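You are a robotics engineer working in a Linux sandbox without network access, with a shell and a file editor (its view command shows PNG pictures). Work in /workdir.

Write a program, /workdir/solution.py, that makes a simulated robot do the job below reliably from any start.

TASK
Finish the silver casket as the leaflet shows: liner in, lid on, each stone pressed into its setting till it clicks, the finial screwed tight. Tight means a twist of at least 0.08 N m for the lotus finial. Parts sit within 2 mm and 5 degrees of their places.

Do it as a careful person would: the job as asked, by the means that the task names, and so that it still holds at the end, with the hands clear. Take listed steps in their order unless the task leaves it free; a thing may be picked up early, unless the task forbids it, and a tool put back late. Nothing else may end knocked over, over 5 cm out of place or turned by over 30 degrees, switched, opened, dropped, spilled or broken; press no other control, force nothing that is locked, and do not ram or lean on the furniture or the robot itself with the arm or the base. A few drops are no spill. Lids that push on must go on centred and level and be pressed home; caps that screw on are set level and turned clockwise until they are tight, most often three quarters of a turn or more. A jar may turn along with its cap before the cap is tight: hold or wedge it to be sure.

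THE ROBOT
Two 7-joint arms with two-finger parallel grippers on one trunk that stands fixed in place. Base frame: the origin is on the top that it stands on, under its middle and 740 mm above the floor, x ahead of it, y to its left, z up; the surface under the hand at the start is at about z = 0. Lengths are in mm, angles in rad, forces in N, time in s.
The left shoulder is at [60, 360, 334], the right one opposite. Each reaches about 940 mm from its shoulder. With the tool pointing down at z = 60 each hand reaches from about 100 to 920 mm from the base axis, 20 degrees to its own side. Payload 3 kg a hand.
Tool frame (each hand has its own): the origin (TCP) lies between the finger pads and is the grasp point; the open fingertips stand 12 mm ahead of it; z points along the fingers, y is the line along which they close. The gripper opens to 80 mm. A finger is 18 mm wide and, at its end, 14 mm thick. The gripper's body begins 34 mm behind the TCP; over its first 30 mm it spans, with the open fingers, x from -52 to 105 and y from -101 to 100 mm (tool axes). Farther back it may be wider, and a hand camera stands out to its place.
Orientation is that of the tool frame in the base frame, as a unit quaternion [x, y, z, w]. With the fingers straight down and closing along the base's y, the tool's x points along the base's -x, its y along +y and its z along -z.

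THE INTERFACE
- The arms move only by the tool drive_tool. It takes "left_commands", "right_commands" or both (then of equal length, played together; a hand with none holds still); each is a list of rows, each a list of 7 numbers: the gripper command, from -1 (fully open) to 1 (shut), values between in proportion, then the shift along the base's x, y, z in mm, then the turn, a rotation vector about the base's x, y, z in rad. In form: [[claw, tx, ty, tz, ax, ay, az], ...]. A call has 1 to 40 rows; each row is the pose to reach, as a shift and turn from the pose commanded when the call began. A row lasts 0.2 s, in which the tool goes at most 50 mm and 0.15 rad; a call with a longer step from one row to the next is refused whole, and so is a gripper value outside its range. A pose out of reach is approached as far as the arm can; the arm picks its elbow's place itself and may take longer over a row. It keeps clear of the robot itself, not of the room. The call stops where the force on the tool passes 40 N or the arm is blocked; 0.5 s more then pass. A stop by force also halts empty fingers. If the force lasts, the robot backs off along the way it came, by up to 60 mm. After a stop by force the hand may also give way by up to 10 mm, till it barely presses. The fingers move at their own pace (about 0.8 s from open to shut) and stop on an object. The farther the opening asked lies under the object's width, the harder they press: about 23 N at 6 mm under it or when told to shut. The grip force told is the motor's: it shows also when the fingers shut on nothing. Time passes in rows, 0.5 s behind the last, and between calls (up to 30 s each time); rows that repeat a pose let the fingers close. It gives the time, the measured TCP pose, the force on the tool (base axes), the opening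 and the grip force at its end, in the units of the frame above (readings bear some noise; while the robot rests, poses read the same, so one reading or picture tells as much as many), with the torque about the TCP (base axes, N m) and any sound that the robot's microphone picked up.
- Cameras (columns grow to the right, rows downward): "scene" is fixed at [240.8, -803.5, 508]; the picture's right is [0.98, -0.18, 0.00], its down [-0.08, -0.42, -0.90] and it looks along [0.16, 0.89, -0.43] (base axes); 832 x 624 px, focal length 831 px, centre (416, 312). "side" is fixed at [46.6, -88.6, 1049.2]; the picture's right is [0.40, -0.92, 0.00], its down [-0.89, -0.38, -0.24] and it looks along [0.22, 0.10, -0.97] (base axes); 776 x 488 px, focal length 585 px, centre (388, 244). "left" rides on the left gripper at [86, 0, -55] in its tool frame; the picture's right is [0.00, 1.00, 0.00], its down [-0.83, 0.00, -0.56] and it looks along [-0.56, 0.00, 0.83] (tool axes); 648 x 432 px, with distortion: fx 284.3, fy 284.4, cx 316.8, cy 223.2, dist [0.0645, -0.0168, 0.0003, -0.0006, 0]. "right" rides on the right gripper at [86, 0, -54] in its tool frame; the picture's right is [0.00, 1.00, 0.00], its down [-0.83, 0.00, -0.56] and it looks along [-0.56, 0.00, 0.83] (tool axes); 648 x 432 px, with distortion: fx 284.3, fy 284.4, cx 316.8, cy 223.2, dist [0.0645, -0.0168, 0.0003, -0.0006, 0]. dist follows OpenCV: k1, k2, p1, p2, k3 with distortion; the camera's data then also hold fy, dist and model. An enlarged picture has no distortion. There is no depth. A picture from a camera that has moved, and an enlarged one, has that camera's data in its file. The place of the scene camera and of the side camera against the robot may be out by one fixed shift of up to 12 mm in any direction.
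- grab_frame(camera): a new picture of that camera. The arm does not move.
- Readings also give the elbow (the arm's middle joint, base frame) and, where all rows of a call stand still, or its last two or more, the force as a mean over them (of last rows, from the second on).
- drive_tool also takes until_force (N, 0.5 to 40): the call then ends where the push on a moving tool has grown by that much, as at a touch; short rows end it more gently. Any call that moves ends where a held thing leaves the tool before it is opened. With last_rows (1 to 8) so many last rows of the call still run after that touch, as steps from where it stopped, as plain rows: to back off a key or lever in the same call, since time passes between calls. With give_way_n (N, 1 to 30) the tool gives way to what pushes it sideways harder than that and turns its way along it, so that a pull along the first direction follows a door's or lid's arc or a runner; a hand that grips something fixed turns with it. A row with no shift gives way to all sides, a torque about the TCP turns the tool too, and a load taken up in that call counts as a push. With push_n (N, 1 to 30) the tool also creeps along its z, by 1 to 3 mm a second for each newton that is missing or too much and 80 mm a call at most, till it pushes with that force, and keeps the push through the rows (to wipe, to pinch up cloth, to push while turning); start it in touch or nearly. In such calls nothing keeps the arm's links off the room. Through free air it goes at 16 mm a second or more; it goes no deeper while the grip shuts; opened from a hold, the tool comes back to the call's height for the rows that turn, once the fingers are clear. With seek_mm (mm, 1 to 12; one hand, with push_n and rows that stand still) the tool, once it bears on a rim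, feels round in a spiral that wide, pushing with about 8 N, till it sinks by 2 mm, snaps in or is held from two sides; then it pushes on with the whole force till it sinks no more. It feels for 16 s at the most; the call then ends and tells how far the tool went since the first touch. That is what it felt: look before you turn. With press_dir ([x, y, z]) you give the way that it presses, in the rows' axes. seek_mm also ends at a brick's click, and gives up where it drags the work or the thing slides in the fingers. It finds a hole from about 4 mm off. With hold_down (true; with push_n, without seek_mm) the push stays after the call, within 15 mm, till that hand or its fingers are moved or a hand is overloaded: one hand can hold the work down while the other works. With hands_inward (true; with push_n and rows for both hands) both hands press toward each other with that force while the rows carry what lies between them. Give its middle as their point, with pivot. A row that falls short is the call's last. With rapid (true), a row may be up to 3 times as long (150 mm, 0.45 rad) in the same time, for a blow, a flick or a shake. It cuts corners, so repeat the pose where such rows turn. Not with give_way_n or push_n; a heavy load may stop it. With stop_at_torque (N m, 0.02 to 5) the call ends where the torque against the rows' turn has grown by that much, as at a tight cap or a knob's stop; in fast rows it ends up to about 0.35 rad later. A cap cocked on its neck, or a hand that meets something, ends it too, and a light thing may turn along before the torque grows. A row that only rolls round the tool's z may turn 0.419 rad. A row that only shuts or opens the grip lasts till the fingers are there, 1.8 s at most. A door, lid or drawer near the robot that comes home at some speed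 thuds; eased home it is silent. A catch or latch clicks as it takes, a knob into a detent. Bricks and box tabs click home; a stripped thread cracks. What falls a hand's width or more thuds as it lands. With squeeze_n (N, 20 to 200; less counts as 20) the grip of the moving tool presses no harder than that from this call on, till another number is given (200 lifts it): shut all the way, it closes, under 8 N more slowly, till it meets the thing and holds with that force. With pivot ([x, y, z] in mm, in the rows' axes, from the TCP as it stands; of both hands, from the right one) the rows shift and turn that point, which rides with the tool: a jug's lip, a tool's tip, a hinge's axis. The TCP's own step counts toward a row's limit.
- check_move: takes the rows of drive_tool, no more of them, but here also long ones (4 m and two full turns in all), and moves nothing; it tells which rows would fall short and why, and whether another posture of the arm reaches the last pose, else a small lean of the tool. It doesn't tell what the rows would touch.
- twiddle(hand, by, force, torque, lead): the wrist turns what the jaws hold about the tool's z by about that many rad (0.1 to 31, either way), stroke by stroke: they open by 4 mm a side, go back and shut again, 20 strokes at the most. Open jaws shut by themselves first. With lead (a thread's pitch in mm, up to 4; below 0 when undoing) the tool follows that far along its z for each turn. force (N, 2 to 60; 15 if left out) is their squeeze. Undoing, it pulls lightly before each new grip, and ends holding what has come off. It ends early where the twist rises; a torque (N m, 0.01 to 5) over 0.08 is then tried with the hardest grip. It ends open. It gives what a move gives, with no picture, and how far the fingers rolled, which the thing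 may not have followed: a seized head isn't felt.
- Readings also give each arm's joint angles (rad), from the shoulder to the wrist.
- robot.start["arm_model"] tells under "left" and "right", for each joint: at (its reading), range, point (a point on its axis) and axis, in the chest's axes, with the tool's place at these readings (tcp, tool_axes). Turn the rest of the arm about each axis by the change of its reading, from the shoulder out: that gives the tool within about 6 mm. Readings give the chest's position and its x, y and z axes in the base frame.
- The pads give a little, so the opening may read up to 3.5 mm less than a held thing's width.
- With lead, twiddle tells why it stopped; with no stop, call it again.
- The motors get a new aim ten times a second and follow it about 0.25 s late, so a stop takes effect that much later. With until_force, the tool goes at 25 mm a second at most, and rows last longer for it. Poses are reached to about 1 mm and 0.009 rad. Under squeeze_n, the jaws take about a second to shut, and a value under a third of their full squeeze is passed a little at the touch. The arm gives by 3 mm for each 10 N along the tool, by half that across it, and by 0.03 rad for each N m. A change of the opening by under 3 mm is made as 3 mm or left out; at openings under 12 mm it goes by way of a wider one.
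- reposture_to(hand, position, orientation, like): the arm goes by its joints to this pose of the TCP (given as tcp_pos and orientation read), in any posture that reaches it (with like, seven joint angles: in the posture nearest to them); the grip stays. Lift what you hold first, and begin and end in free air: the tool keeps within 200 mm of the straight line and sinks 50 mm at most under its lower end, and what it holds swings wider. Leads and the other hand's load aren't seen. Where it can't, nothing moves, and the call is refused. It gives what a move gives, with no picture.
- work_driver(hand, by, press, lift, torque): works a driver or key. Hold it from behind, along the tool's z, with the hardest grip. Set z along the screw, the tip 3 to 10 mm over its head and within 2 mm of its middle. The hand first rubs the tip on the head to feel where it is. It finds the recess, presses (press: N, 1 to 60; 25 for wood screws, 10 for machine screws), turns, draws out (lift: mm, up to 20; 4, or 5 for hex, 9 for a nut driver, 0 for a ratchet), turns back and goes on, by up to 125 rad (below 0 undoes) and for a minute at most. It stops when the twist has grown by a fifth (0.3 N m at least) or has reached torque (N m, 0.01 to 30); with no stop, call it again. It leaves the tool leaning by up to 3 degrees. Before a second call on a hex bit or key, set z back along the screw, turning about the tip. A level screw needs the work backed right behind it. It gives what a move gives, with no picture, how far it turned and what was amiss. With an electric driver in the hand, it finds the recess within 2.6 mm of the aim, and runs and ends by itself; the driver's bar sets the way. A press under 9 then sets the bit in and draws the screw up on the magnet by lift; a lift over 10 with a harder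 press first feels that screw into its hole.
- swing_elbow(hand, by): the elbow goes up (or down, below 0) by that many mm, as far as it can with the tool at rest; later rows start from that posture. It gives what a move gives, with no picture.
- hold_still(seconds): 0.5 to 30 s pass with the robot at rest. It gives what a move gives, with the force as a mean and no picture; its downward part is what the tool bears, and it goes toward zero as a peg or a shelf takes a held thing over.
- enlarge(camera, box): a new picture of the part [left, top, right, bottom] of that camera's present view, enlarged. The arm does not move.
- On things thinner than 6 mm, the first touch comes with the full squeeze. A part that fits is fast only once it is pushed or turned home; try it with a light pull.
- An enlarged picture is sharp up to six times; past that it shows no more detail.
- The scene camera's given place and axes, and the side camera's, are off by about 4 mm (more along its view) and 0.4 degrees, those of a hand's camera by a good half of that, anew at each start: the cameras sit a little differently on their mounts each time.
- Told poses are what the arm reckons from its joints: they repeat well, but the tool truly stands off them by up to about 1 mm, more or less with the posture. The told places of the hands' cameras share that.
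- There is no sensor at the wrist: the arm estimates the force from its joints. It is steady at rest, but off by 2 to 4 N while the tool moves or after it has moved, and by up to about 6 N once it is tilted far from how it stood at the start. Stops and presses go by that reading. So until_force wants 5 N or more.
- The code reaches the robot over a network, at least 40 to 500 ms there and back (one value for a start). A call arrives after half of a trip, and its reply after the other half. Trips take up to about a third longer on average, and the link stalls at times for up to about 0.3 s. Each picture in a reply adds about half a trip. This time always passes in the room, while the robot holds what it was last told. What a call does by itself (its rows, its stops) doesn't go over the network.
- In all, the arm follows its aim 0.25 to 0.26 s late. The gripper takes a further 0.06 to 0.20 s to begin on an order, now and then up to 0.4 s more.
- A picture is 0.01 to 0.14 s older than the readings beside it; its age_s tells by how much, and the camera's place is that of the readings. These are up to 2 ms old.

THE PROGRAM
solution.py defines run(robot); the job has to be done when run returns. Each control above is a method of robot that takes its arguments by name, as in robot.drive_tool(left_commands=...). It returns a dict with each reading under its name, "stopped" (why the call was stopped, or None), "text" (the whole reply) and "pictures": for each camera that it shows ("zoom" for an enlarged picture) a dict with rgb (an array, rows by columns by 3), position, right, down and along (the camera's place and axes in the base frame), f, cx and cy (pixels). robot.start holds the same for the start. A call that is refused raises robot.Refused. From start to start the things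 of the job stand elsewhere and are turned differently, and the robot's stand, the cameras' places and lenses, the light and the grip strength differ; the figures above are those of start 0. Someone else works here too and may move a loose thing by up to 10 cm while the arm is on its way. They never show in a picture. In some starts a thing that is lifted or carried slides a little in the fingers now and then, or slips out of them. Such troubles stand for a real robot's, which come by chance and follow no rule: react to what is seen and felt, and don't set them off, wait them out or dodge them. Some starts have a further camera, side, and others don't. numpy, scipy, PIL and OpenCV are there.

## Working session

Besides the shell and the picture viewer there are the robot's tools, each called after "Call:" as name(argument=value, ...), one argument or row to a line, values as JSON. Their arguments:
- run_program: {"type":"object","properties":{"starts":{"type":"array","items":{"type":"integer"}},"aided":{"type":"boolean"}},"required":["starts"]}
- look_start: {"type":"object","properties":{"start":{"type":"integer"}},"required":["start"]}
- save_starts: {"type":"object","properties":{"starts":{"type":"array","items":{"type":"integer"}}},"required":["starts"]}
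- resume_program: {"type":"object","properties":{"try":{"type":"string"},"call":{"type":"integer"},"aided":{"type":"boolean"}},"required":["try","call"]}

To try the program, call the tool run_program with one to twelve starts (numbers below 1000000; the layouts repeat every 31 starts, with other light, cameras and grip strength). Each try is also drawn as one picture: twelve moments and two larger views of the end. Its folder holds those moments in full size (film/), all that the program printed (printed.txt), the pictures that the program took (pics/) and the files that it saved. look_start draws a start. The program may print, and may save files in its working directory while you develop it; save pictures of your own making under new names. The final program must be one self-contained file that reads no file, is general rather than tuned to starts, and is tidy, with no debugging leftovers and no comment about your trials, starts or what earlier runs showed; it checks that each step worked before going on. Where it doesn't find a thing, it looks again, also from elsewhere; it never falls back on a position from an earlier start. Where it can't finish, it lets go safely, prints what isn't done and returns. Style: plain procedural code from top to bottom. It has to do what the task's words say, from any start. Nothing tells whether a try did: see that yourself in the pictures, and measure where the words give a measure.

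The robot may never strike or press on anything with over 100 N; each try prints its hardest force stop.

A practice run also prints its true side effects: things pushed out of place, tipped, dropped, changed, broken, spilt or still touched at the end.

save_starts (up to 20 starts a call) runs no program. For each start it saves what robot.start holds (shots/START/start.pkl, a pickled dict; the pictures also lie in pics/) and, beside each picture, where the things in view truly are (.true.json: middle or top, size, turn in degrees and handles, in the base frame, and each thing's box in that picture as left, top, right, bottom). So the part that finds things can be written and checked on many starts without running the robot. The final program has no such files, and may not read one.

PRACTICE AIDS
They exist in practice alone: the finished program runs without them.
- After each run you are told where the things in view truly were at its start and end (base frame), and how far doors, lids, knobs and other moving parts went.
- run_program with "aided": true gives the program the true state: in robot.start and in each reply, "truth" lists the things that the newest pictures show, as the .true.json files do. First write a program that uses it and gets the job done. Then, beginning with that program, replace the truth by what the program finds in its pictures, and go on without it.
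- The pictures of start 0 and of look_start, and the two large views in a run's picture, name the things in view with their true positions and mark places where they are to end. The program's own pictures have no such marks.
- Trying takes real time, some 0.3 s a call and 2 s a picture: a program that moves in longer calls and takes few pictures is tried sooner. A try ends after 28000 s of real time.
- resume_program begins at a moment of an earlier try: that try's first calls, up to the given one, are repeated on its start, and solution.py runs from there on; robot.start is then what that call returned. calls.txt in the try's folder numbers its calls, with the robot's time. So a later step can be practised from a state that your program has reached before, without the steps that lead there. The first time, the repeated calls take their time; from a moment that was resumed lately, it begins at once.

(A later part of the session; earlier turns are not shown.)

View /workdir/v/layouts.png

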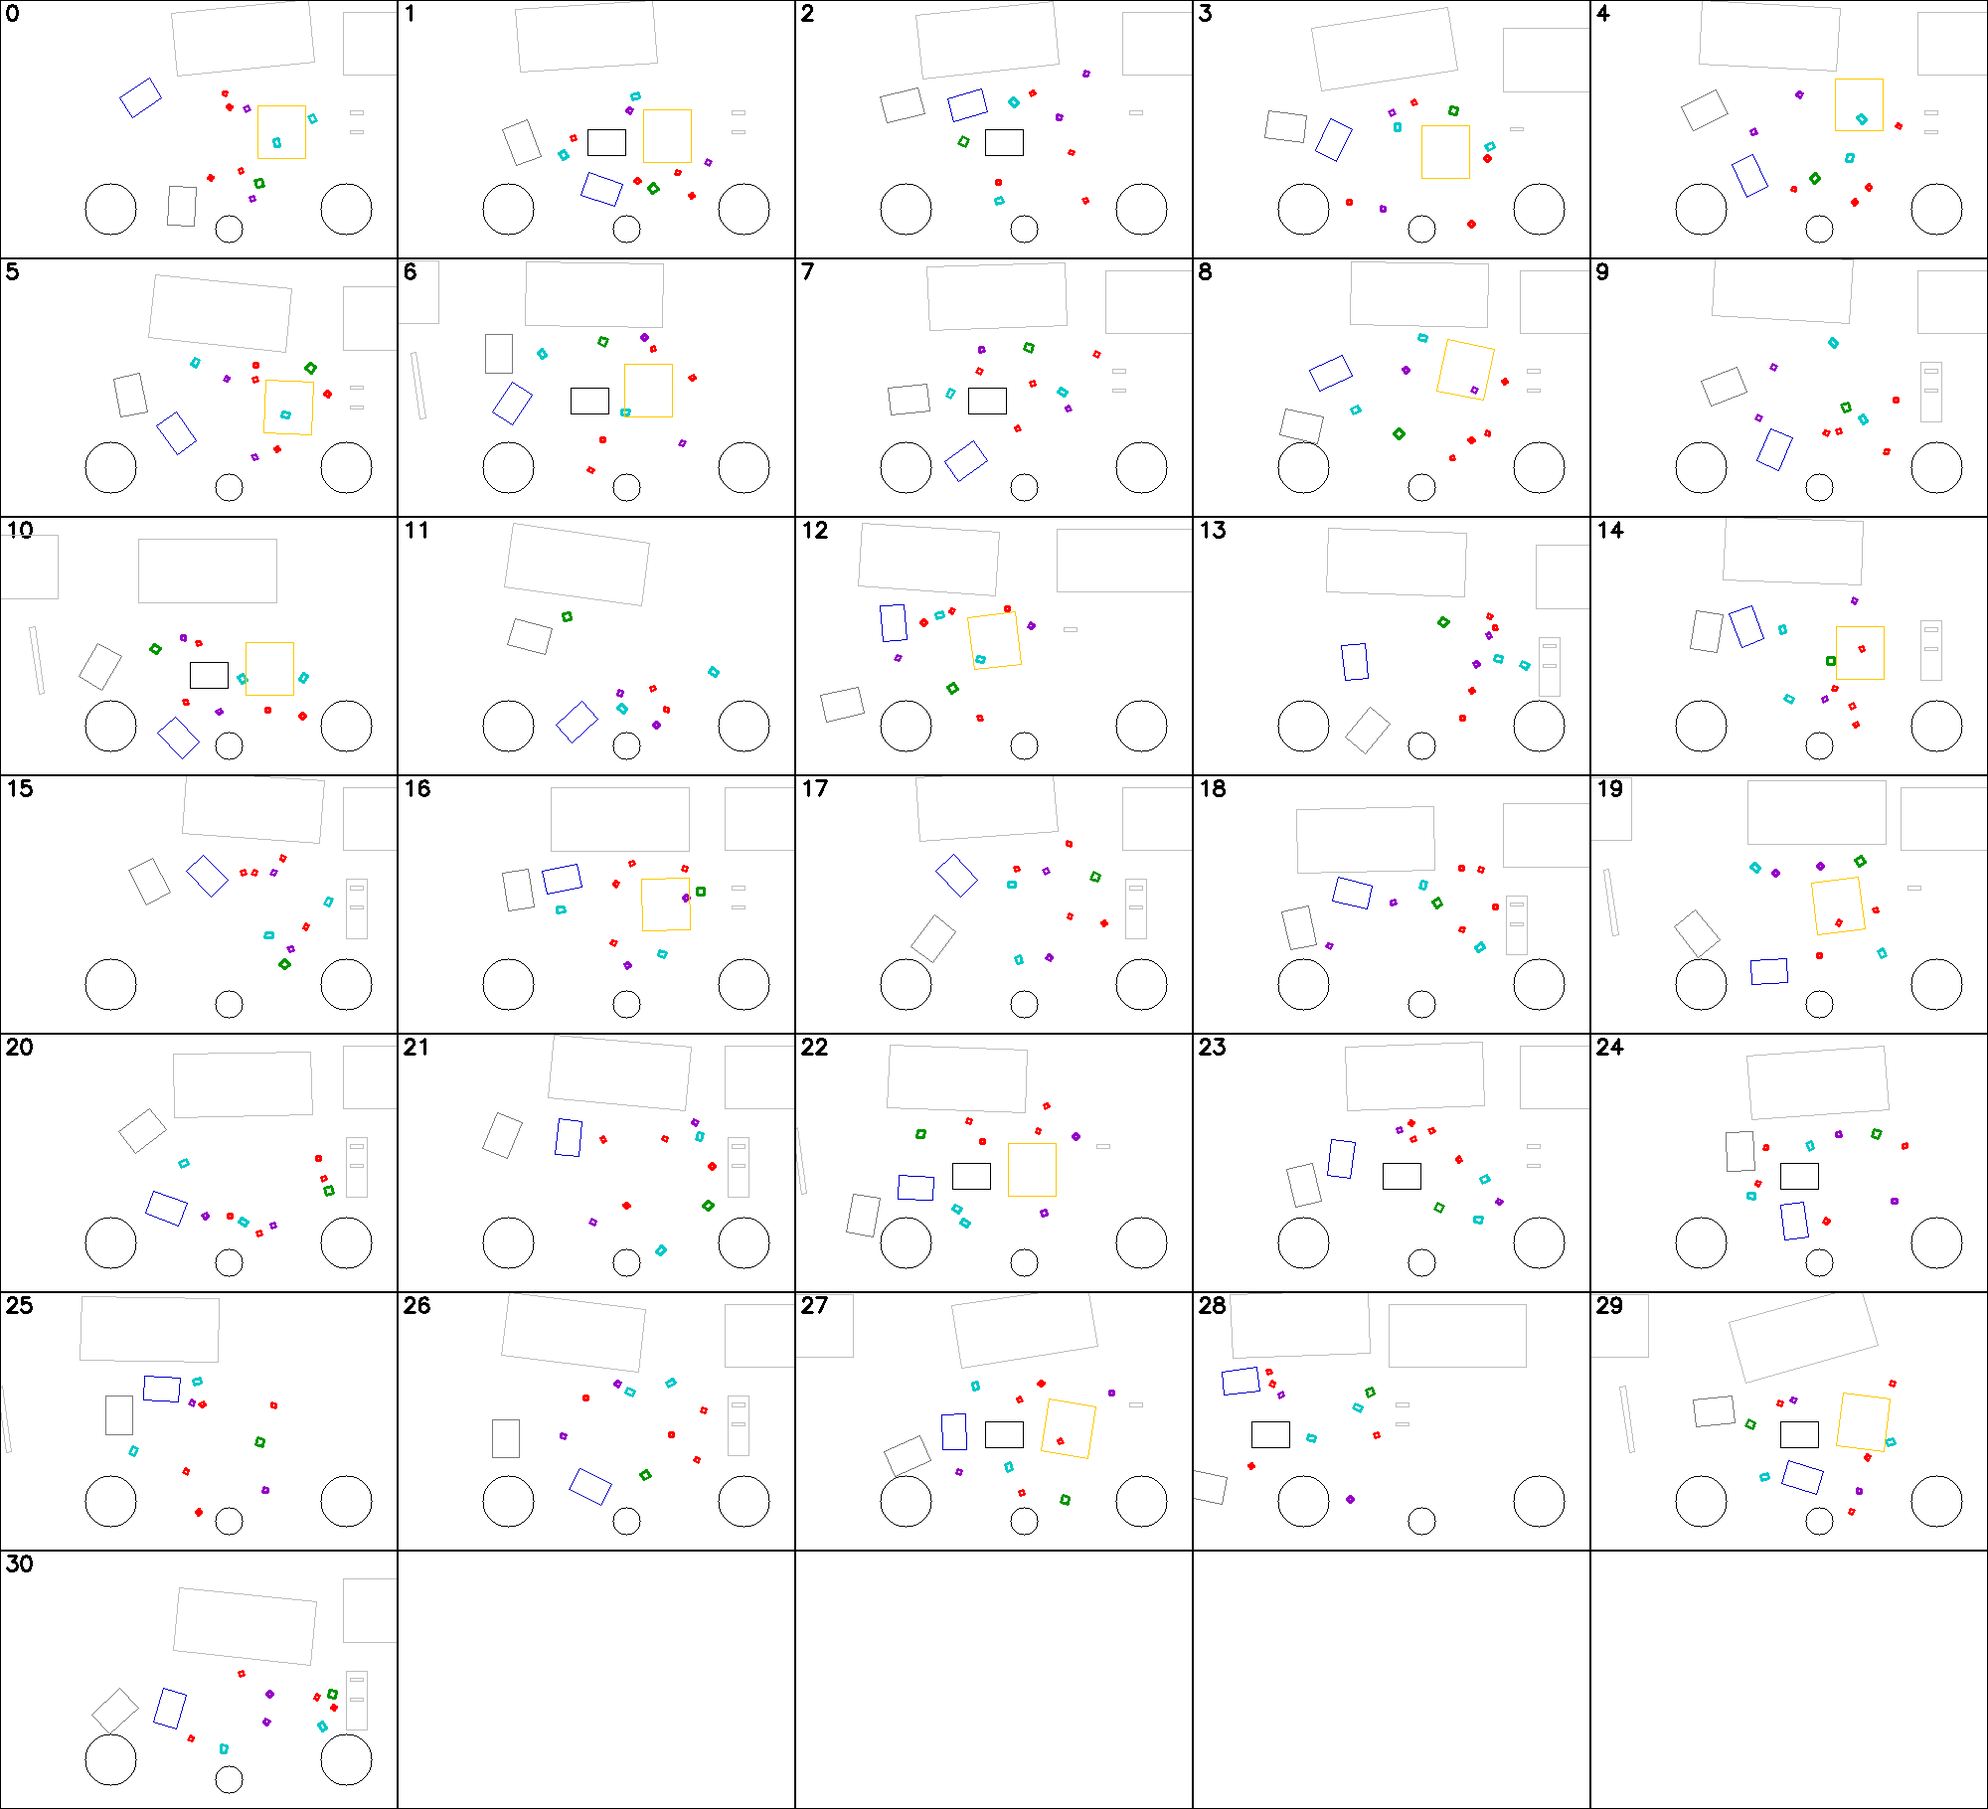

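View /workdir/v/scenes4.png

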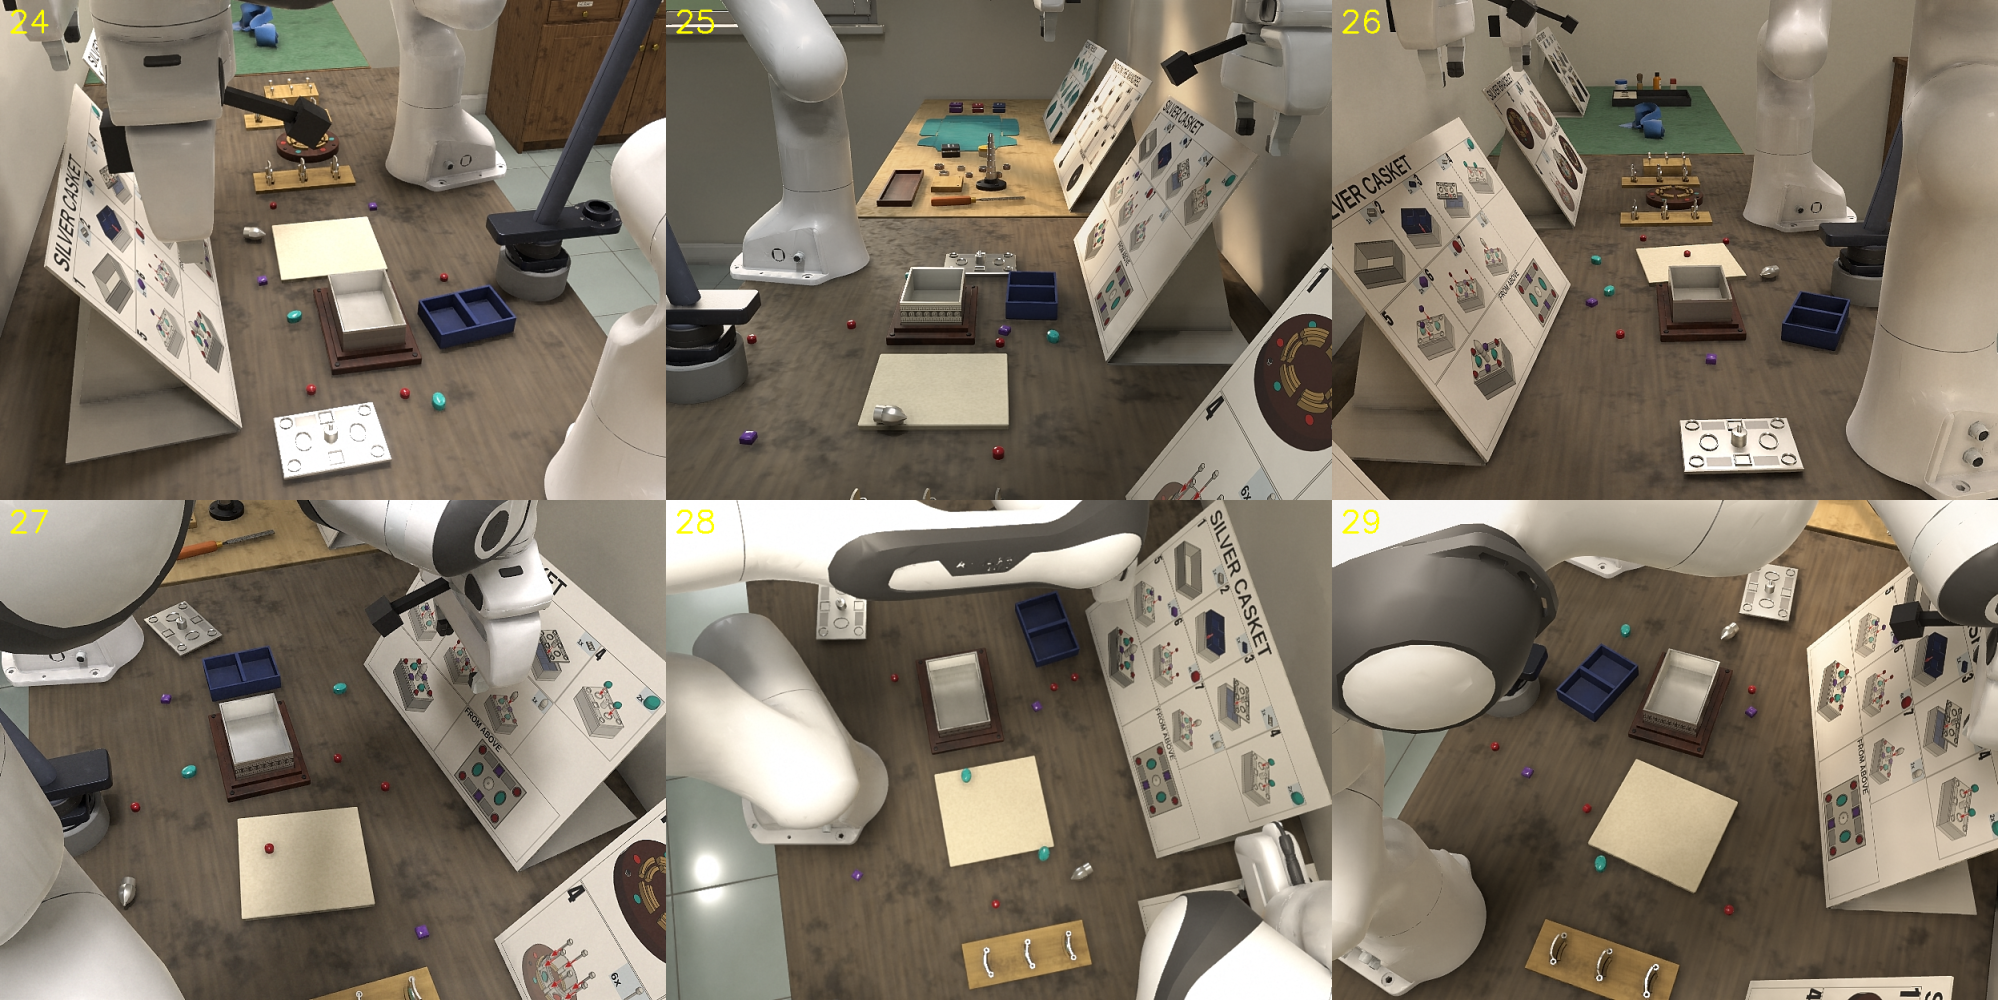

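```bash
cd /workdir; mkdir -p dev; cat > dev/base.py <<'E'
import numpy as np, cv2, pickle, time
from scipy.spatial.transform import Rotation as Rot
np.set_printoptions(precision=2,suppress=True,linewidth=160)
S={}
def init(robot):
    S['robot']=robot; S['r']=robot.start; S['claw']={'left':-1,'right':-1}; S['n']=0
def note(r):
    if 'left_tcp_pos' in r: S['r']=r
    return r
def pose(h):
    r=S['r']; return np.array(r[h+'_tcp_pos'],float), Rot.from_quat(r[h+'_orientation']).as_matrix()
def down(yaw=0,tilt=0,roll=0):
    # yaw deg about z ; tilt deg about tool y
    return Rot.from_euler('z',yaw,degrees=True).as_matrix()@np.diag([-1.,1,-1])@Rot.from_euler('y',tilt,degrees=True).as_matrix()@Rot.from_euler('x',roll,degrees=True).as_matrix()
def rows_to(h,p,R=None,claw=None,step=45,astep=0.14,hold=0):
    p0,R0=pose(h)
    if R is None:R=R0
    if claw is None: claw=S['claw'][h]
    d=np.array(p,float)-p0; w=Rot.from_matrix(R@R0.T).as_rotvec()
    n=max(1,int(np.ceil(max(np.linalg.norm(d)/step,np.linalg.norm(w)/astep))))
    rows=[[claw,*(d*k/n),*(w*k/n)] for k in range(1,n+1)]
    return [[float(v) for v in r] for r in rows+[rows[-1]]*hold]
def go(h,p,R=None,claw=None,step=45,hold=0,**kw):
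    rows=rows_to(h,p,R,claw,step,hold=hold)
    if claw is not None:S['claw'][h]=claw
    r=note(S['robot'].drive_tool(**{h+'_commands':rows},**kw))
    p1,R1=pose(h)
    print(h,'go',np.array(p),'err',p1-p, 'rot',np.degrees(Rot.from_matrix(R1@R.T).as_rotvec()) if R is not None else '','stop',r['stopped'],'F',r[h+'_ft_force'],'w',r[h+'_width'],'t',r['time_s'],list(r.get('pictures',{})))
    return r
def proj(c,P):
    d=np.atleast_2d(P)-c['position']; z=d@c['along']; x=d@c['right']/z; y=d@c['down']/z
    if 'dist' in c:
        k1,k2,p1,p2,k3=c['dist']; r2=x*x+y*y; g=1+k1*r2+k2*r2*r2
        x,y=x*g+2*p1*x*y+p2*(r2+2*x*x),y*g+p1*(r2+2*y*y)+2*p2*x*y
    return np.c_[c['cx']+c['f']*x,c['cy']+c.get('fy',c['f'])*y]
def save(name,c):
    cv2.imwrite(name+'.png',c['rgb'][:,:,::-1]); 
    pickle.dump(dict(c,reading={k:v for k,v in S['r'].items() if k not in('pictures','text')}),open(name+'.pkl','wb'))
def frame(cam,name=None):
    r=S['robot'].grab_frame(camera=cam); c=r['pictures'][cam]
    if name: save(name,c)
    return c
def zoom(cam,box,name=None):
    r=S['robot'].enlarge(camera=cam,box=[int(v) for v in box]); c=r['pictures']['zoom']
    if name: save(name,c)
    return c
def zoom_at(cam,c,P,half,name=None):
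    u=proj(c,P)[0]; z=(np.array(P)-c['position'])@c['along']; k=half*c['f']/z
    H,W=c['rgb'].shape[:2]
    return zoom(cam,[max(0,u[0]-k),max(0,u[1]-k),min(W,u[0]+k),min(H,u[1]+k)],name)
def truth(r,name): return [t for t in r['truth'] if t['name']==name]
E
cat > dev/e1.py <<'E'
def run(robot):
    init(robot)
    print({k:v for k,v in robot.start.items() if k not in('pictures','text','arm_model')})
    print([m for m in dir(robot) if not m.startswith('_')])
    r=go('right',[400,-250,300],down())
    print(r['text']); print(r.keys())
    r=go('left',[400,120,300],down(0,0))
    r=go('left',[400,120,300],down(0,-15))
    c=frame('left','leaf')
    z=zoom('left',[100,0,548,330],'leafz'); print({k:(v if k!='rgb' else v.shape) for k,v in z.items()})
    go('left',[270,318,90],down())
    c=frame('left','lid')
    z=zoom_at('left',c,[261,318,12],75,'lidz'); print({k:(v if k!='rgb' else v.shape) for k,v in z.items()})
    z=zoom_at('left',c,[261,318,20],22,'lidz2'); print({k:(v if k!='rgb' else v.shape) for k,v in z.items()})
    go('left',[263,60,130],down())
    c=frame('left','cask')
    zoom_at('left',c,[263,60,40],80,'caskz')
    go('left',[225,191,130],down())
    go('left',[225,191,50],down())
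    c=frame('left','turq')
    zoom_at('left',c,[225,191,6],20,'turqz')
    zoom_at('left',c,[275,160,6],15,'garz')
    go('left',[225,191,200],down())
    go('left',[350,330,200],down())
    go('right',[360,-12,150],down())
    go('right',[360,-12,50],down())
    c=frame('right','ame')
    zoom_at('right',c,[360,-12,6],15,'amez')
    go('right',[360,-12,150],down())
    go('right',[200,-110,150],down())
    rows=rows_to('right',[122,-83,60],down())
    r=robot.check_move(right_commands=rows); print(r)
    rows=rows_to('right',[20,-83,20],down())
    r=robot.check_move(right_commands=rows); print(r)
    rows=rows_to('right',[60,-280,20],down())
    r=robot.check_move(right_commands=rows); print(r)
    c=frame('side','side')
    zoom_at('side',c,[122,-83,10],25,'finz_side')
    c=frame('scene','scene')
    zoom_at('scene',c,[122,-83,10],25,'finz_scene')
    zoom_at('scene',c,[261,318,12],75,'lidz_scene')
    zoom_at('scene',c,[119,74,14],75,'linerz_scene')
    r=robot.enlarge(camera='scene',box=[100,100,200,150]); print(r['text'],r.keys(),r['pictures']['zoom']['rgb'].shape)
E
cat dev/base.py dev/e1.py > solution.py
```

```text
(no output)
```

Call:
run_program(
  starts=[1],
  aided=true,
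)

```text
start 1: the program ran to its end; ended at 23 s after 35 calls; force stops 0; side effects: none; picture: runs/003_start1/film.png
truly, at the start (base frame, mm): velvet liner middle [119.0, 74.0, 14.0], turned -109.0 degrees; casket lid middle [261.0, 318.0, 16.0], turned 21.0 degrees; oval turquoise middle [225.0, 191.0, 6.0], turned 123.0 degrees; oval turquoise middle [403.0, -29.0, 6.0], turned 19.0 degrees; square amethyst middle [360.0, -12.0, 5.0], turned -127.0 degrees; square amethyst middle [202.0, -249.0, 5.0], turned 152.0 degrees; round garnet middle [171.0, -158.0, 5.0], turned -102.0 degrees; round garnet middle [100.0, -200.0, 5.0], turned -137.0 degrees; round garnet middle [145.0, -34.0, 5.0], turned -135.0 degrees; round garnet middle [275.0, 160.0, 5.0], turned -81.0 degrees; lotus finial middle [122.0, -83.0, 11.0], turned -52.0 degrees; leaflet middle [587.0, 121.0, 133.0], turned -86.0 degrees; teal-stone link middle [353.0, -342.0, 25.0], turned -90.0 degrees; silver casket middle [263.0, 60.0, 32.0], turned -90.0 degrees; sorting board middle [283.0, -125.0, 4.0], turned -90.0 degrees; teal-stone link middle [293.0, -342.0, 25.0], turned -90.0 degrees
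truly, at the end (base frame, mm): velvet liner middle [119.0, 74.0, 14.0], turned -109.0 degrees; casket lid middle [261.0, 318.0, 16.0], turned 21.0 degrees; oval turquoise middle [225.0, 191.0, 6.0], turned 123.0 degrees; oval turquoise middle [403.0, -29.0, 6.0], turned 19.0 degrees; square amethyst middle [360.0, -12.0, 5.0], turned -127.0 degrees; square amethyst middle [202.0, -249.0, 5.0], turned 152.0 degrees; round garnet middle [171.0, -158.0, 5.0], turned -102.0 degrees; round garnet middle [100.0, -200.0, 5.0], turned -137.0 degrees; round garnet middle [145.0, -34.0, 5.0], turned -135.0 degrees; round garnet middle [275.0, 160.0, 5.0], turned -81.0 degrees; lotus finial middle [122.0, -83.0, 11.0], turned -52.0 degrees; sorting board middle [283.0, -125.0, 4.0], turned -90.0 degrees; silver casket middle [263.0, 60.0, 32.0], turned -90.0 degrees; teal-stone link middle [233.0, -342.0, 25.0], turned -90.0 degrees; teal-stone link middle [293.0, -342.0, 25.0], turned -90.0 degrees; link rest middle [290.0, -342.0, 7.0], turned -90.0 degrees
der); short by 9.0 mm and 0.0 rad; no clear posture reaches the last pose from here)', 'truth': [{'name': 'velvet liner', 'centre': [119.0, 74.0, 14.0], 'size': [108.0, 72.0, 28.0], 'yaw': -109.0, 'tilt': 0, 'foot_top_z': [0.0, 28.0]}, {'name': 'casket lid', 'centre': [261.0, 318.0, 16.0], 'size': [118.0, 82.0, 32.0], 'yaw': 21.0, 'tilt': 0, 'foot_top_z': [0.0, 32.0]}, {'name': 'oval turquoise', 'centre': [225.0, 191.0, 6.0], 'size': [16.0, 22.0, 11.0], 'yaw': 123.0, 'tilt': 0, 'foot_top_z': [0.0, 11.0]}, {'name': 'oval turquoise', 'centre': [403.0, -29.0, 6.0], 'size': [16.0, 22.0, 11.0], 'yaw': 19.0, 'tilt': 0, 'foot_top_z': [0.0, 11.0]}, {'name': 'square amethyst', 'centre': [360.0, -12.0, 5.0], 'size': [13.0, 13.0, 10.0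], 'yaw': -127.0, 'tilt': 0, 'foot_top_z': [0.0, 10.0]}, {'name': 'square amethyst', 'centre': [202.0, -249.0, 5.0], 'size': [13.0, 13.0, 10.0], 'yaw': 152.0, 'tilt': 0, 'foot_top_z': [0.0, 10.0]}, {'name': 'round garnet', 'centre': [171.0, -158.0, 5.0], 'size': [12.0, 12.0, 10.0], 'yaw': -102.0, 'tilt': 0, 'foot_top_z': [0.0, 10.0]}, {'name': 'round garnet', 'centre': [100.0, -200.0, 5.0], 'size': [12.0, 12.0, 10.0], 'yaw': -137.0, 'tilt': 0, 'foot_top_z': [0.0, 10.0]}, {'name': 'round garnet', 'centre': [145.0, -34.0, 5.0], 'size': [12.0, 12.0, 10.0], 'yaw': -135.0, 'tilt': 0, 'foot_top_z': [0.0, 10.0]}, {'name': 'round garnet', 'centre': [275.0, 160.0, 5.0], 'size': [12.0, 12.0, 10.0], 'yaw': -81.0, 'tilt': 0, 'foot_top_z': [0.0, 10.0]}, {'name': 'lotus finial', 'centre': [122.0, -83.0, 11.0], 'size': [21.0, 21.0, 34.0], 'yaw': -52.0, 'tilt': 90, 'foot_top_z': [0.0, 21.0]}, {'name': 'sorting board', 'centre': [283.0, -125.0, 4.0], 'size': [145.0, 160.0, 8.0], 'yaw': -90.0, 'tilt': 0, 'foot_top_z': [0.0, 8.0]}, {'name': 'silver casket', 'centre': [263.0, 60.0, 32.0], 'size': [116.0, 80.0, 40.0], 'yaw': -90.0, 'tilt': 0, 'foot_top_z': [12.0, 52.0]}, {'name': 'teal-stone link', 'centre': [233.0, -342.0, 25.0], 'size': [40.0, 10.0, 34.0], 'yaw': -90.0, 'tilt': 0, 'foot_top_z': [8.0, 42.0]}, {'name': 'teal-stone link', 'centre': [293.0, -342.0, 25.0], 'size': [40.0, 10.0, 34.0], 'yaw': -90.0, 'tilt': 0, 'foot_top_z': [8.0, 42.0]}, {'name': 'link rest', 'centre': [290.0, -342.0, 7.0], 'size': [64.0, 180.0, 14.0], 'yaw': -90.0, 'tilt': 0, 'foot_top_z': [0.0, 14.0]}], 'pictures': {}}
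8.32 times; it has an f, cx and cy of its own dict_keys(['stopped', 'text', '8.32 times; it has an f, cx and cy of its own', 'truth', 'pictures']) (624, 832, 3)
```

```bash
cd /workdir; ls runs/003_start1 runs/003_start1/*/; cut -c1-700 runs/003_start1/printed.txt; cat runs/003_start1/calls.txt | cut -c1-150 | head -20
```

```text
runs/003_start1:
ame.pkl
ame.png
amez.pkl
amez.png
calls.txt
cask.pkl
cask.png
caskz.pkl
caskz.png
film
film.png
finz_scene.pkl
finz_scene.png
finz_side.pkl
finz_side.png
garz.pkl
garz.png
leaf.pkl
leaf.png
leafz.pkl
leafz.png
lid.pkl
lid.png
lidz.pkl
lidz.png
lidz2.pkl
lidz2.png
lidz_scene.pkl
lidz_scene.png
linerz_scene.pkl
linerz_scene.png
pics
printed.txt
scene.pkl
scene.png
side.pkl
side.png
solution.py
turq.pkl
turq.png
turqz.pkl
turqz.png

runs/003_start1/film/:
00_0s.png
01_0s.png
02_7s.png
03_7s.png
04_12s.png
05_12s.png
06_18s.png
07_18s.png
08_22s.png
09_22s.png
10_23s.png
11_23s.png

runs/003_start1/pics/:
000_left.json
000_left.png
000_right.json
000_right.png
000_scene.json
000_scene.png
000_side.json
000_side.png
004_left.json
004_left.png
005_zoom.json
005_zoom.png
008_left.json
008_left.png
009_zoom.json
009_zoom.png
010_zoom.json
010_zoom.png
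012_left.json
012_left.png
013_zoom.json
013_zoom.png
016_left.json
016_left.png
018_zoom.json
018_zoom.png
019_zoom.json
019_zoom.png
025_right.json
025_right.png
026_zoom.json
026_zoom.png
032_side.json
032_side.png
033_zoom.json
033_zoom.png
034_scene.json
034_scene.png
035_zoom.json
035_zoom.png
036_zoom.json
036_zoom.png
037_zoom.json
037_zoom.png
038_zoom.json
038_zoom.png
{'stopped': None, 'time_s': 0.0, 'left_tcp_pos': [473.4, 224.4, 320.4], 'left_orientation': [0.0, 1.0, 0.0, -0.001], 'left_ft_force': [0.0, 0.0, 0.0], 'left_wrist_torque': [0.0, 0.0, 0.0], 'left_width': 79.9, 'left_grasp_force': 0.0, 'left_joint angles': [0.148, -0.328, 0.161, 2.449, 0.061, 1.019, 0.269], 'left_elbow': [33.1, 350.8, 659.0], 'right_tcp_pos': [492.3, -187.7, 340.1], 'right_orientation': [0.0, 1.0, 0.0, 0.0], 'right_ft_force': [0.0, 0.0, 0.0], 'right_wrist_torque': [0.0, 0.0, 0.0], 'right_width': 79.9, 'right_grasp_force': 0.0, 'right_joint angles': [0.237, -0.255, 0.134, 2.328, 0.038, 1.066, 0.349], 'right_elbow': [57.1, -348.8, 660.1], 'chest position': [0.3, -0.2, 334.0], 'c
['Refused', 'start']
right go [ 400 -250  300] err [-0.4 -0.3 -0.5] rot [ 0.23 -0.23  0.  ] stop None F [0.7, 1.0, 0.4] w 79.9 t 1.2 []
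time_s: 1.2
left_tcp_pos: [473.3, 224.4, 320.4]
left_orientation: [0.0, 1.0, 0.0, -0.001]
left_ft_force: [0.8, 0.3, 0.1]
left_wrist_torque: [-0.05, 0.02, 0.06]
left_width: 79.9
left_grasp_force: 0.1
left_joint angles: [0.148, -0.328, 0.161, 2.449, 0.061, 1.019, 0.269]
left_elbow: [33.1, 350.8, 659.0]
right_tcp_pos: [399.6, -250.3, 299.5]
right_orientation: [0.0, 1.0, 0.002, 0.002]
right_ft_force: [0.7, 1.0, 0.4]
right_wrist_torque: [-0.02, -0.03, -0.06]
right_width: 79.9
right_grasp_force: 0.0
right_joint angles: [0.227, -0.565, 0.084, 2.709, 0.056, 0.993, 0.267]
right_elbow: [-39.1, -375.9, 645.0]
right joints allow a turn about the tool's z of: [2.443, -4.887]
chest position: [0.3, -0.2, 334.0]
chest axes: [[1.0, 0.0, 0.0], [0.0, 1.0, 0.0], [0.0, 0.0, 1.0]]
dict_keys(['stopped', 'text', 'time_s', 'left_tcp_pos', 'left_orientation', 'left_ft_force', 'left_wrist_torque', 'left_width', 'left_grasp_force', 'left_joint angles', 'left_elbow', 'right_tcp_pos', 'right_orientation', 'right_ft_force', 'right_wrist_torque', 'right_width', 'right_grasp_force', 'right_joint angles', 'right_elbow', "right joints allow a turn about the tool's z of", 'chest position', 'chest axes', 'truth', 'pictures'])
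left go [400 120 300] err [-0.8 -0.4 -0.4] rot [0.23 0.   0.11] stop None F [1.9, 1.5, -0.6] w 79.9 t 2.4 []
left go [400 120 300] err [0.1 0.4 0.1] rot [-0.18 -0.06 -0.37] stop None F [1.7, 2.1, -1.1] w 79.9 t 3.4 []
{'position': array([303.4, 120.4, 330.8]), 'right': array([ 0.01,  1.  , -0.  ]), 'down': array([ 0.65, -0.  ,  0.76]), 'along': array([ 0.76, -0.01, -0.65]), 'f': 385.0, 'cx': 314.5, 'cy': 292.9, 'age_s': 0.051, 'rgb': (436, 648, 3)}
left go [270 318  90] err [ 42.3 -61.5  65.4] rot [ 0.11 -4.47  0.11] stop None F [1.3, 0.7, 0.2] w 79.9 t 7.2 []
{'position': array([222.9, 255.6, 203.5]), 'right': array([-0.,  1.,  0.]), 'down': array([0.78, 0.  , 0.62]), 'along': array([ 0.62,  0.  , -0.78]), 'f': 656.4, 'cx': 93.6, 'cy': 499.4, 'age_s': 0.047, 'rgb': (436, 648, 3)}
{'position': array([222.9, 255.5, 203.5]), 'right': array([-0.,  1.,  0.]), 'down': array([0.78, 0.  , 0.62]), 'along': array([ 0.62,  0.  , -0.78]), 'f': 1704.6, 'cx': -304.8, 'cy': 1082.7, 'age_s': 0.03, 'rgb': (436, 648, 3)}
left go [263  60 130] err [ 4.  18.7  2.4] rot [ 0.11 -0.46  0.11] stop None F [1.2, 1.6, -0.7] w 79.9 t 9.3 []
left go [225 191 130] err [  9.8 -22.7   1. ] rot [0.11 0.   0.11] stop None F [1.0, 0.6, -0.1] w 79.9 t 11.0 []
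left go [225 191  50] err [ 11.4 -20.9  71. ] rot [ 0.11  0.34 -0.34] stop None F [1.9, 0.9, 1.1] w 79.9 t 12.2 []
left go [225 191 200] err [ 11.5 -18.9 -69.3] rot [ 0.11  0.34 -0.34] stop None F [0.3, 0.9, -1.1] w 79.9 t 13.5 []
left go [350 330 200] err [-54.3 -75.4 -32.9] rot [ 0.23  0.46 -0.11] stop None F [-1.0, -0.6, -1.2] w 79.9 t 14.8 []
right go [360 -12 150] err [-0.5 -0.3  0.4] rot [-0.11  0.    0.  ] stop None F [-0.9, 0.1, 0.3] w 79.9 t 17.0 []
right go [360 -12  50] err [ 0.2 -0.3 -0.2] rot [0. 0. 0.] stop None F [1.3, -0.4, 0.3] w 79.9 t 18.1 []
right go [360 -12 150] err [0.1 0.1 0.5] rot [ 0.11 -0.11  0.  ] stop None F [0.4, 0.2, -1.2] w 79.9 t 19.6 []
right go [ 200 -110  150] err [-0.2  0.  -0.6] rot [0.11 0.   0.  ] stop None F [0.2, 0.1, 0.5] w 79.9 t 21.7 []
{'stopped': None, 'text': 'every row is in reach', 'every row is in reach': '', 'truth': [{'name': 'velvet liner', 'centre': [119.0, 74.0, 14.0], 'size': [108.0, 72.0, 28.0], 'yaw': -109.0, 'tilt': 0, 'foot_top_z': [0.0, 28.0]}, {'name': 'casket lid', 'centre': [261.0, 318.0, 16.0], 'size': [118.0, 82.0, 32.0], 'yaw': 21.0, 'tilt': 0, 'foot_top_z': [0.0, 32.0]}, {'name': 'oval turquoise', 'centre': [225.0, 191.0, 6.0], 'size': [16.0, 22.0, 11.0], 'yaw': 123.0, 'tilt': 0, 'foot_top_z': [0.0, 11.0]}, {'name': 'oval turquoise', 'centre': [403.0, -29.0, 6.0], 'size': [16.0, 22.0, 11.0], 'yaw': 19.0, 'tilt': 0, 'foot_top_z': [0.0, 11.0]}, {'name': 'square amethyst', 'centre': [360.0, -12.0, 5.0],
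{'stopped': None, 'text': "right hand would fall short: row 5 (row 5: the arm would meet the robot's body; short by 39.0 mm and 0.0 rad; no clear posture reaches the last pose from here)", 'right hand would fall short': "row 5 (row 5: the arm would meet the robot's body; short by 39.0 mm and 0.0 rad; no clear posture reaches the last pose from here)", 'truth': [{'name': 'velvet liner', 'centre': [119.0, 74.0, 14.0], 'size': [108.0, 72.0, 28.0], 'yaw': -109.0, 'tilt': 0, 'foot_top_z': [0.0, 28.0]}, {'name': 'casket lid', 'centre': [261.0, 318.0, 16.0], 'size': [118.0, 82.0, 32.0], 'yaw': 21.0, 'tilt': 0, 'foot_top_z': [0.0, 32.0]}, {'name': 'oval turquoise', 'centre': [225.0, 191.0, 6.0], 'si
{'stopped': None, 'text': 'right hand would fall short: row 1, 2, 3, 4, 5, 6 (row 1: joint 4 at its end (1 is at the shoulder); short by 9.0 mm and 0.0 rad; no clear posture reaches the last pose from here)', 'right hand would fall short': 'row 1, 2, 3, 4, 5, 6 (row 1: joint 4 at its end (1 is at the shoulder); short by 9.0 mm and 0.0 rad; no clear posture reaches the last pose from here)', 'truth': [{'name': 'velvet liner', 'centre': [119.0, 74.0, 14.0], 'size': [108.0, 72.0, 28.0], 'yaw': -109.0, 'tilt': 0, 'foot_top_z': [0.0, 28.0]}, {'name': 'casket lid', 'centre': [261.0, 318.0, 16.0], 'size': [118.0, 82.0, 32.0], 'yaw': 21.0, 'tilt': 0, 'foot_top_z': [0.0, 32.0]}, {'name': 'oval turquo
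8.32 times; it has an f, cx and cy of its own dict_keys(['stopped', 'text', '8.32 times; it has an f, cx and cy of its own', 'truth', 'pictures']) (624, 832, 3)
1 1.2 s drive_tool
2 2.4 s drive_tool
3 3.4 s drive_tool
4 3.4 s grab_frame
5 3.6 s enlarge
6 7.2 s drive_tool
7 7.2 s grab_frame
8 7.4 s enlarge
9 7.5 s enlarge
10 9.3 s drive_tool
11 9.4 s grab_frame
12 9.5 s enlarge
13 11.0 s drive_tool
14 12.2 s drive_tool
15 12.2 s grab_frame
16 12.4 s enlarge
17 12.5 s enlarge
18 13.5 s drive_tool
19 14.8 s drive_tool
20 17.0 s drive_tool
```

```bash
cd /workdir; cat > dev/mont.py <<'E'
import sys,cv2,numpy as np
# mont.py out cols width files...
out,cols,w=sys.argv[1],int(sys.argv[2]),int(sys.argv[3]); ims=[]
for f in sys.argv[4:]:
    im=cv2.imread(f); 
    if im is None: continue
    h=int(w*0.68); s=min(w/im.shape[1],h/im.shape[0]); im=cv2.resize(im,None,fx=s,fy=s,interpolation=cv2.INTER_AREA)
    t=np.zeros((h,w,3),np.uint8); t[:im.shape[0],:im.shape[1]]=im[:h,:w]
    cv2.putText(t,f.split('/')[-1][:-4],(4,16),0,.5,(0,255,255),1); ims.append(t)
while len(ims)%cols: ims.append(ims[0]*0)
cv2.imwrite(out,np.vstack([np.hstack(ims[i:i+cols]) for i in range(0,len(ims),cols)]))
E
cd runs/003_start1; python3 ../../dev/mont.py ../../v/m.png 3 648 leafz.png lidz.png lidz2.png caskz.png turqz.png garz.png amez.png finz_scene.png lidz_scene.png
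```

```text
(no output)
```

View /workdir/v/m.png

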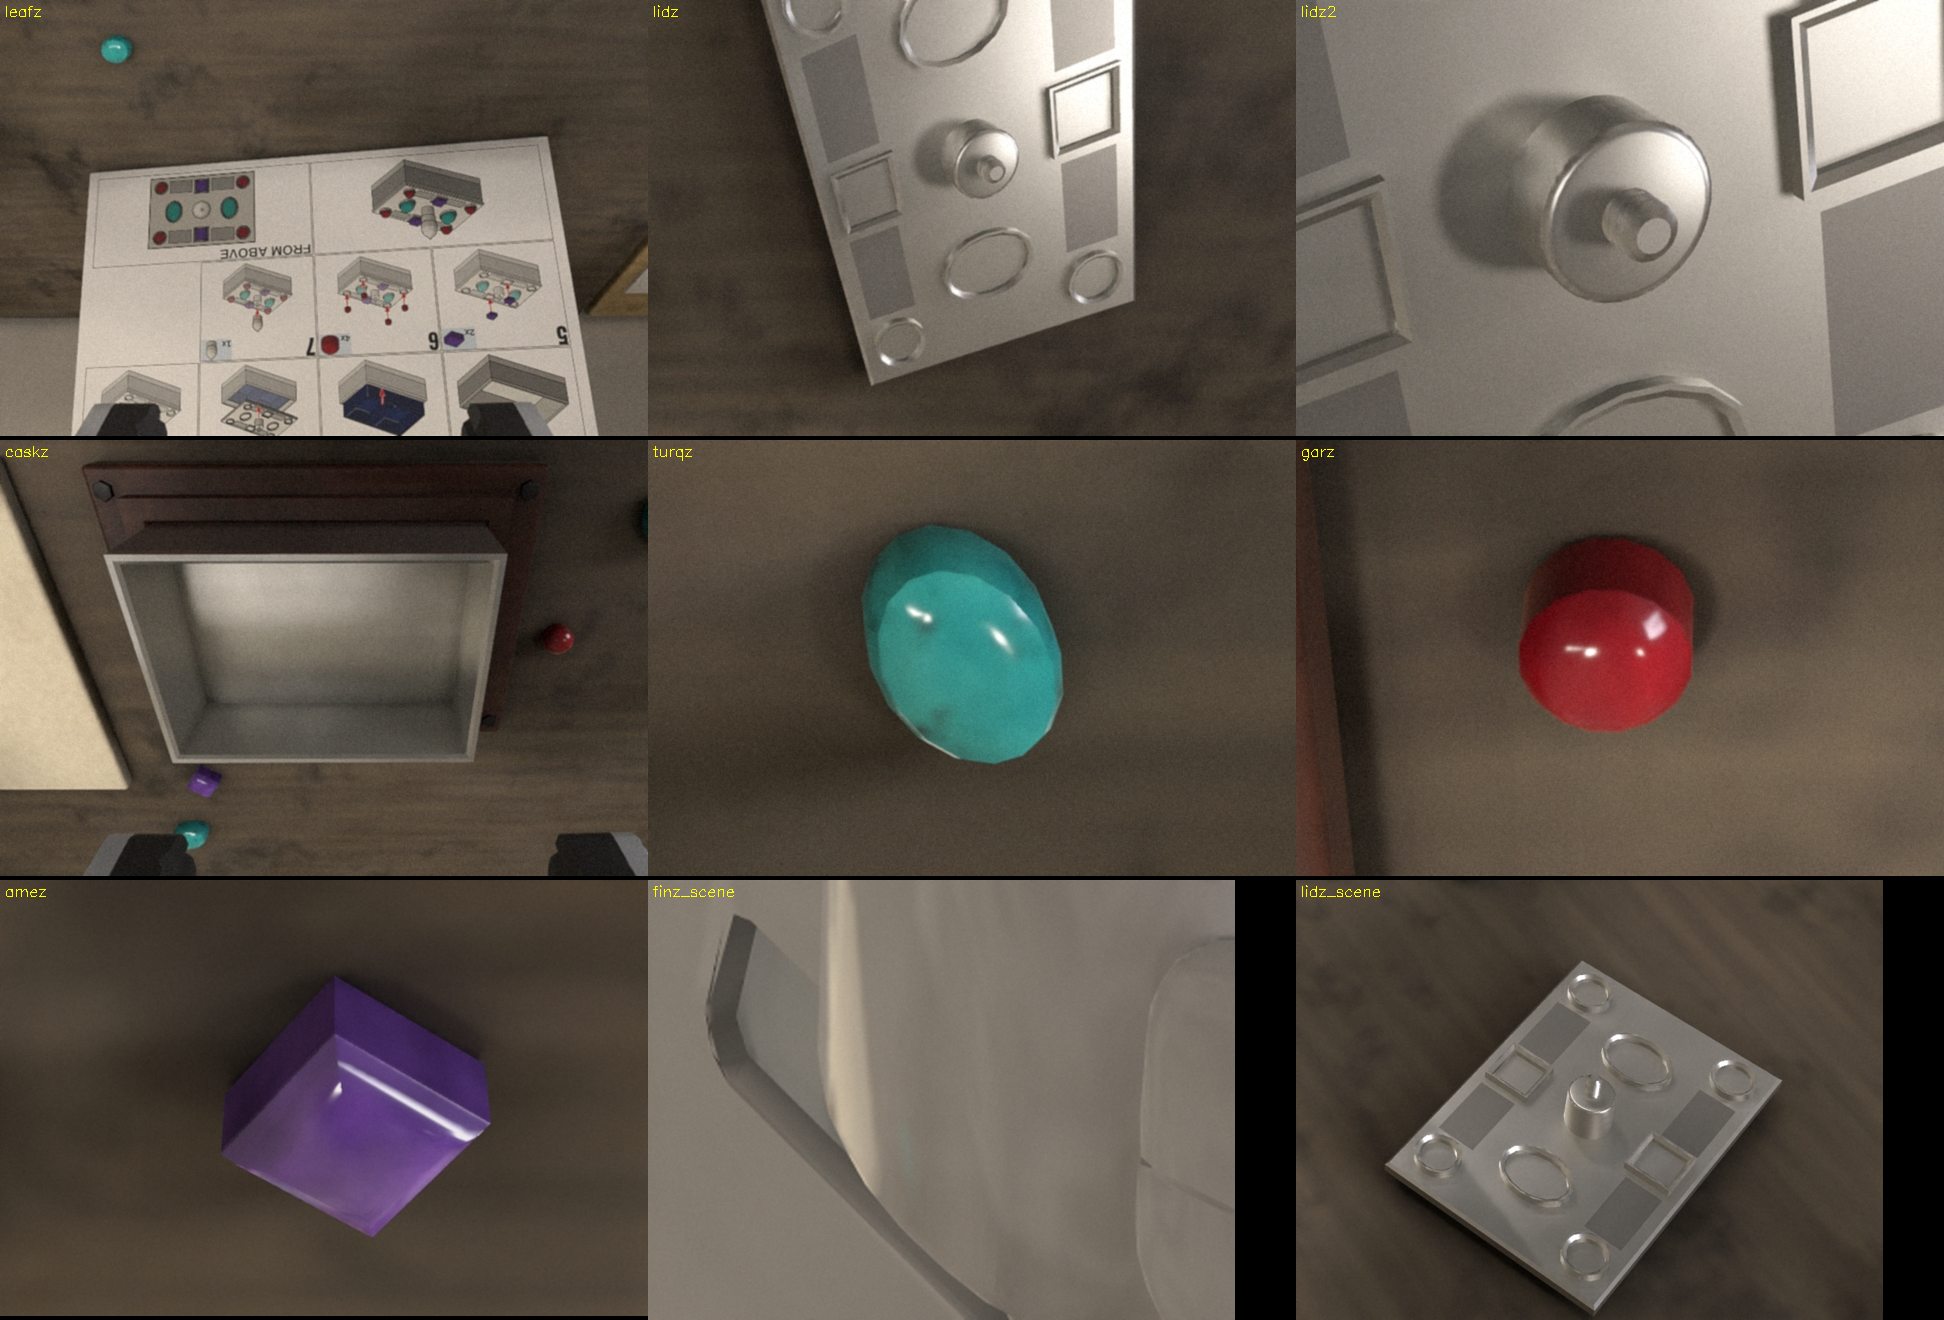

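```bash
cd /workdir
cat >> dev/base.py <<'E'
def rotm(a,t):
    K=np.array([[0,-a[2],a[1]],[a[2],0,-a[0]],[-a[1],a[0],0]])
    return np.eye(3)+np.sin(t)[...,None,None]*K+(1-np.cos(t))[...,None,None]*(K@K)
def fk(h,q,am=None):
    m=(am or S['am'])[h]; q=np.atleast_2d(q); N=len(q)
    R=np.tile(np.eye(3),(N,1,1)); t=np.tile([0,0,334.],(N,1)); P=[];A=[]
    for j in range(7):
        a=np.array(m['axis'][j]);a/=np.linalg.norm(a);p=np.array(m['point'][j])
        P.append(R@p+t);A.append(R@a)
        R=R@rotm(a,q[:,j]-m['at'][j]); t=P[-1]-R@p
    return R@np.array(m['tcp'])+t,R@np.array(m['tool_axes']).T,np.stack(P,1),np.stack(A,1)
def ik(h,p,Rt,q,it=60):
    m=S['am'][h]; lo,hi=np.array(m['range']).T; q=np.atleast_2d(q).copy()
    for _ in range(it):
        t,R,P,A=fk(h,q)
        e=np.c_[(p-t)/300,Rot.from_matrix(Rt@R.transpose(0,2,1)).as_rotvec()]
        J=np.concatenate([np.cross(A,t[:,None]-P)/300,A],2)
        dq=(J@np.linalg.solve(J.transpose(0,2,1)@J+1e-3*np.eye(6),e[...,None]))[...,0]
        dq*=np.minimum(1,.4/np.abs(dq).max(1,keepdims=True).clip(1e-9))
        q=np.clip(q+dq,lo+.05,hi-.05)
    return q,np.linalg.norm(e,axis=1)*300
def joints(h): return np.array(S['r'][h+'_joint angles'])
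def repost(h,p,R,like=None):
    t0=S['r']['time_s']
    kw={} if like is None else {'like':[float(v) for v in like]}
    try:
        r=note(S['robot'].reposture_to(hand=h,position=[float(v) for v in p],orientation=Rot.from_matrix(R).as_quat().tolist(),**kw))
    except S['robot'].Refused as e:
        print('refused',e); return None
    p1,R1=pose(h)
    print(h,'repost',np.array(p),'err',p1-p,np.degrees(Rot.from_matrix(R1@R.T).as_rotvec()),'q',joints(h),'like',like,'dt',round(r['time_s']-t0,1),r['stopped'],[k for k in r if not k.startswith(('left','right','chest','time','truth','pict','stopped','text'))])
    return r
def check(h,p,R):
    r=S['robot'].check_move(**{h+'_commands':rows_to(h,p,R)}); return r['text']
E
sed -i "s/S\['n'\]=0/S['n']=0; S['am']=robot.start.get('arm_model')/" dev/base.py
cat > dev/e2.py <<'E'
def views(h,P,half,name,specs):
    P=np.array(P,float)
    for i,(yaw,tilt,d) in enumerate(specs):
        R=down(yaw,tilt); p=P-R[:,2]*d
        t=check(h,p,R)
        if 'every' not in t: print(name,i,t); continue
        go(h,p,R); c=frame(h,f'{name}_{i}w'); zoom_at(h,c,P,half,f'{name}_{i}')
def run(robot):
    init(robot)
    t0=time.time()
    q,e=ik('left',np.array([300,700,400.]),down(55),joints('left')); print(q,e)
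    repost('left',[300,700,400],down(55),q[0])
    q,e=ik('right',np.array([300,-100,250.]),down(0),joints('right')); print(q,e)
    repost('right',[300,-100,250],down(0),q[0])
    q0=q[0].copy(); q0[0]+=.4;q0[2]-=.4
    q,e=ik('right',np.array([300,-100,250.]),down(0),q0); print(q,e)
    repost('right',[300,-100,250],down(0),q[0])
    go('right',[300,-100,200],down(0)); print(joints('right'))
    go('right',[300,-125,60],down(0)); print(joints('right'))
    print('real',time.time()-t0)
    # fingers over the board
    go('right',[270,-125,35],down(0))
    for w in (80,40,12,0):
        go('right',[270,-125,35],down(0),claw=1-w/40,hold=3)
        c=frame('right',f'fing{w}w'); zoom_at('right',c,[270,-125+w/2,33],22,f'fing{w}')
        if w in(80,0):
            c=frame('scene'); zoom_at('scene',c,[270,-125,110],130,f'hand_scene{w}')
    go('right',[270,-125,160],down(0),claw=-1)
    views('right',[263,60,45],75,'cask',[(0,0,90),(45,0,90),(90,0,90),(135,0,90),(170,0,90),(90,25,100),(45,-25,100),(0,25,100),(-45,0,90),(-80,0,90),(0,-25,100)])
    print('real',time.time()-t0)
    go('right',[263,60,160],down(45))
    views('right',[261,318,12],72,'lid',[(45,0,90),(90,0,90),(135,0,90),(180,0,90),(110,-25,80),(70,25,100),(20,0,90),(-30,0,90),(20,-25,80)])
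    go('right',[263,160,160],down(45))
    views('right',[119,74,20],72,'liner',[(90,0,100),(135,0,100),(180,0,100),(160,-20,100),(220,0,100)])
    go('right',[180,0,160],down(135))
    views('right',[122,-83,11],25,'fin',[(135,0,70),(180,0,70),(218,0,70),(218,-20,70),(128,-20,70),(90,0,70)])
    print('real',time.time()-t0)
E
cat dev/base.py dev/e2.py > solution.py
```

```text
(no output)
```

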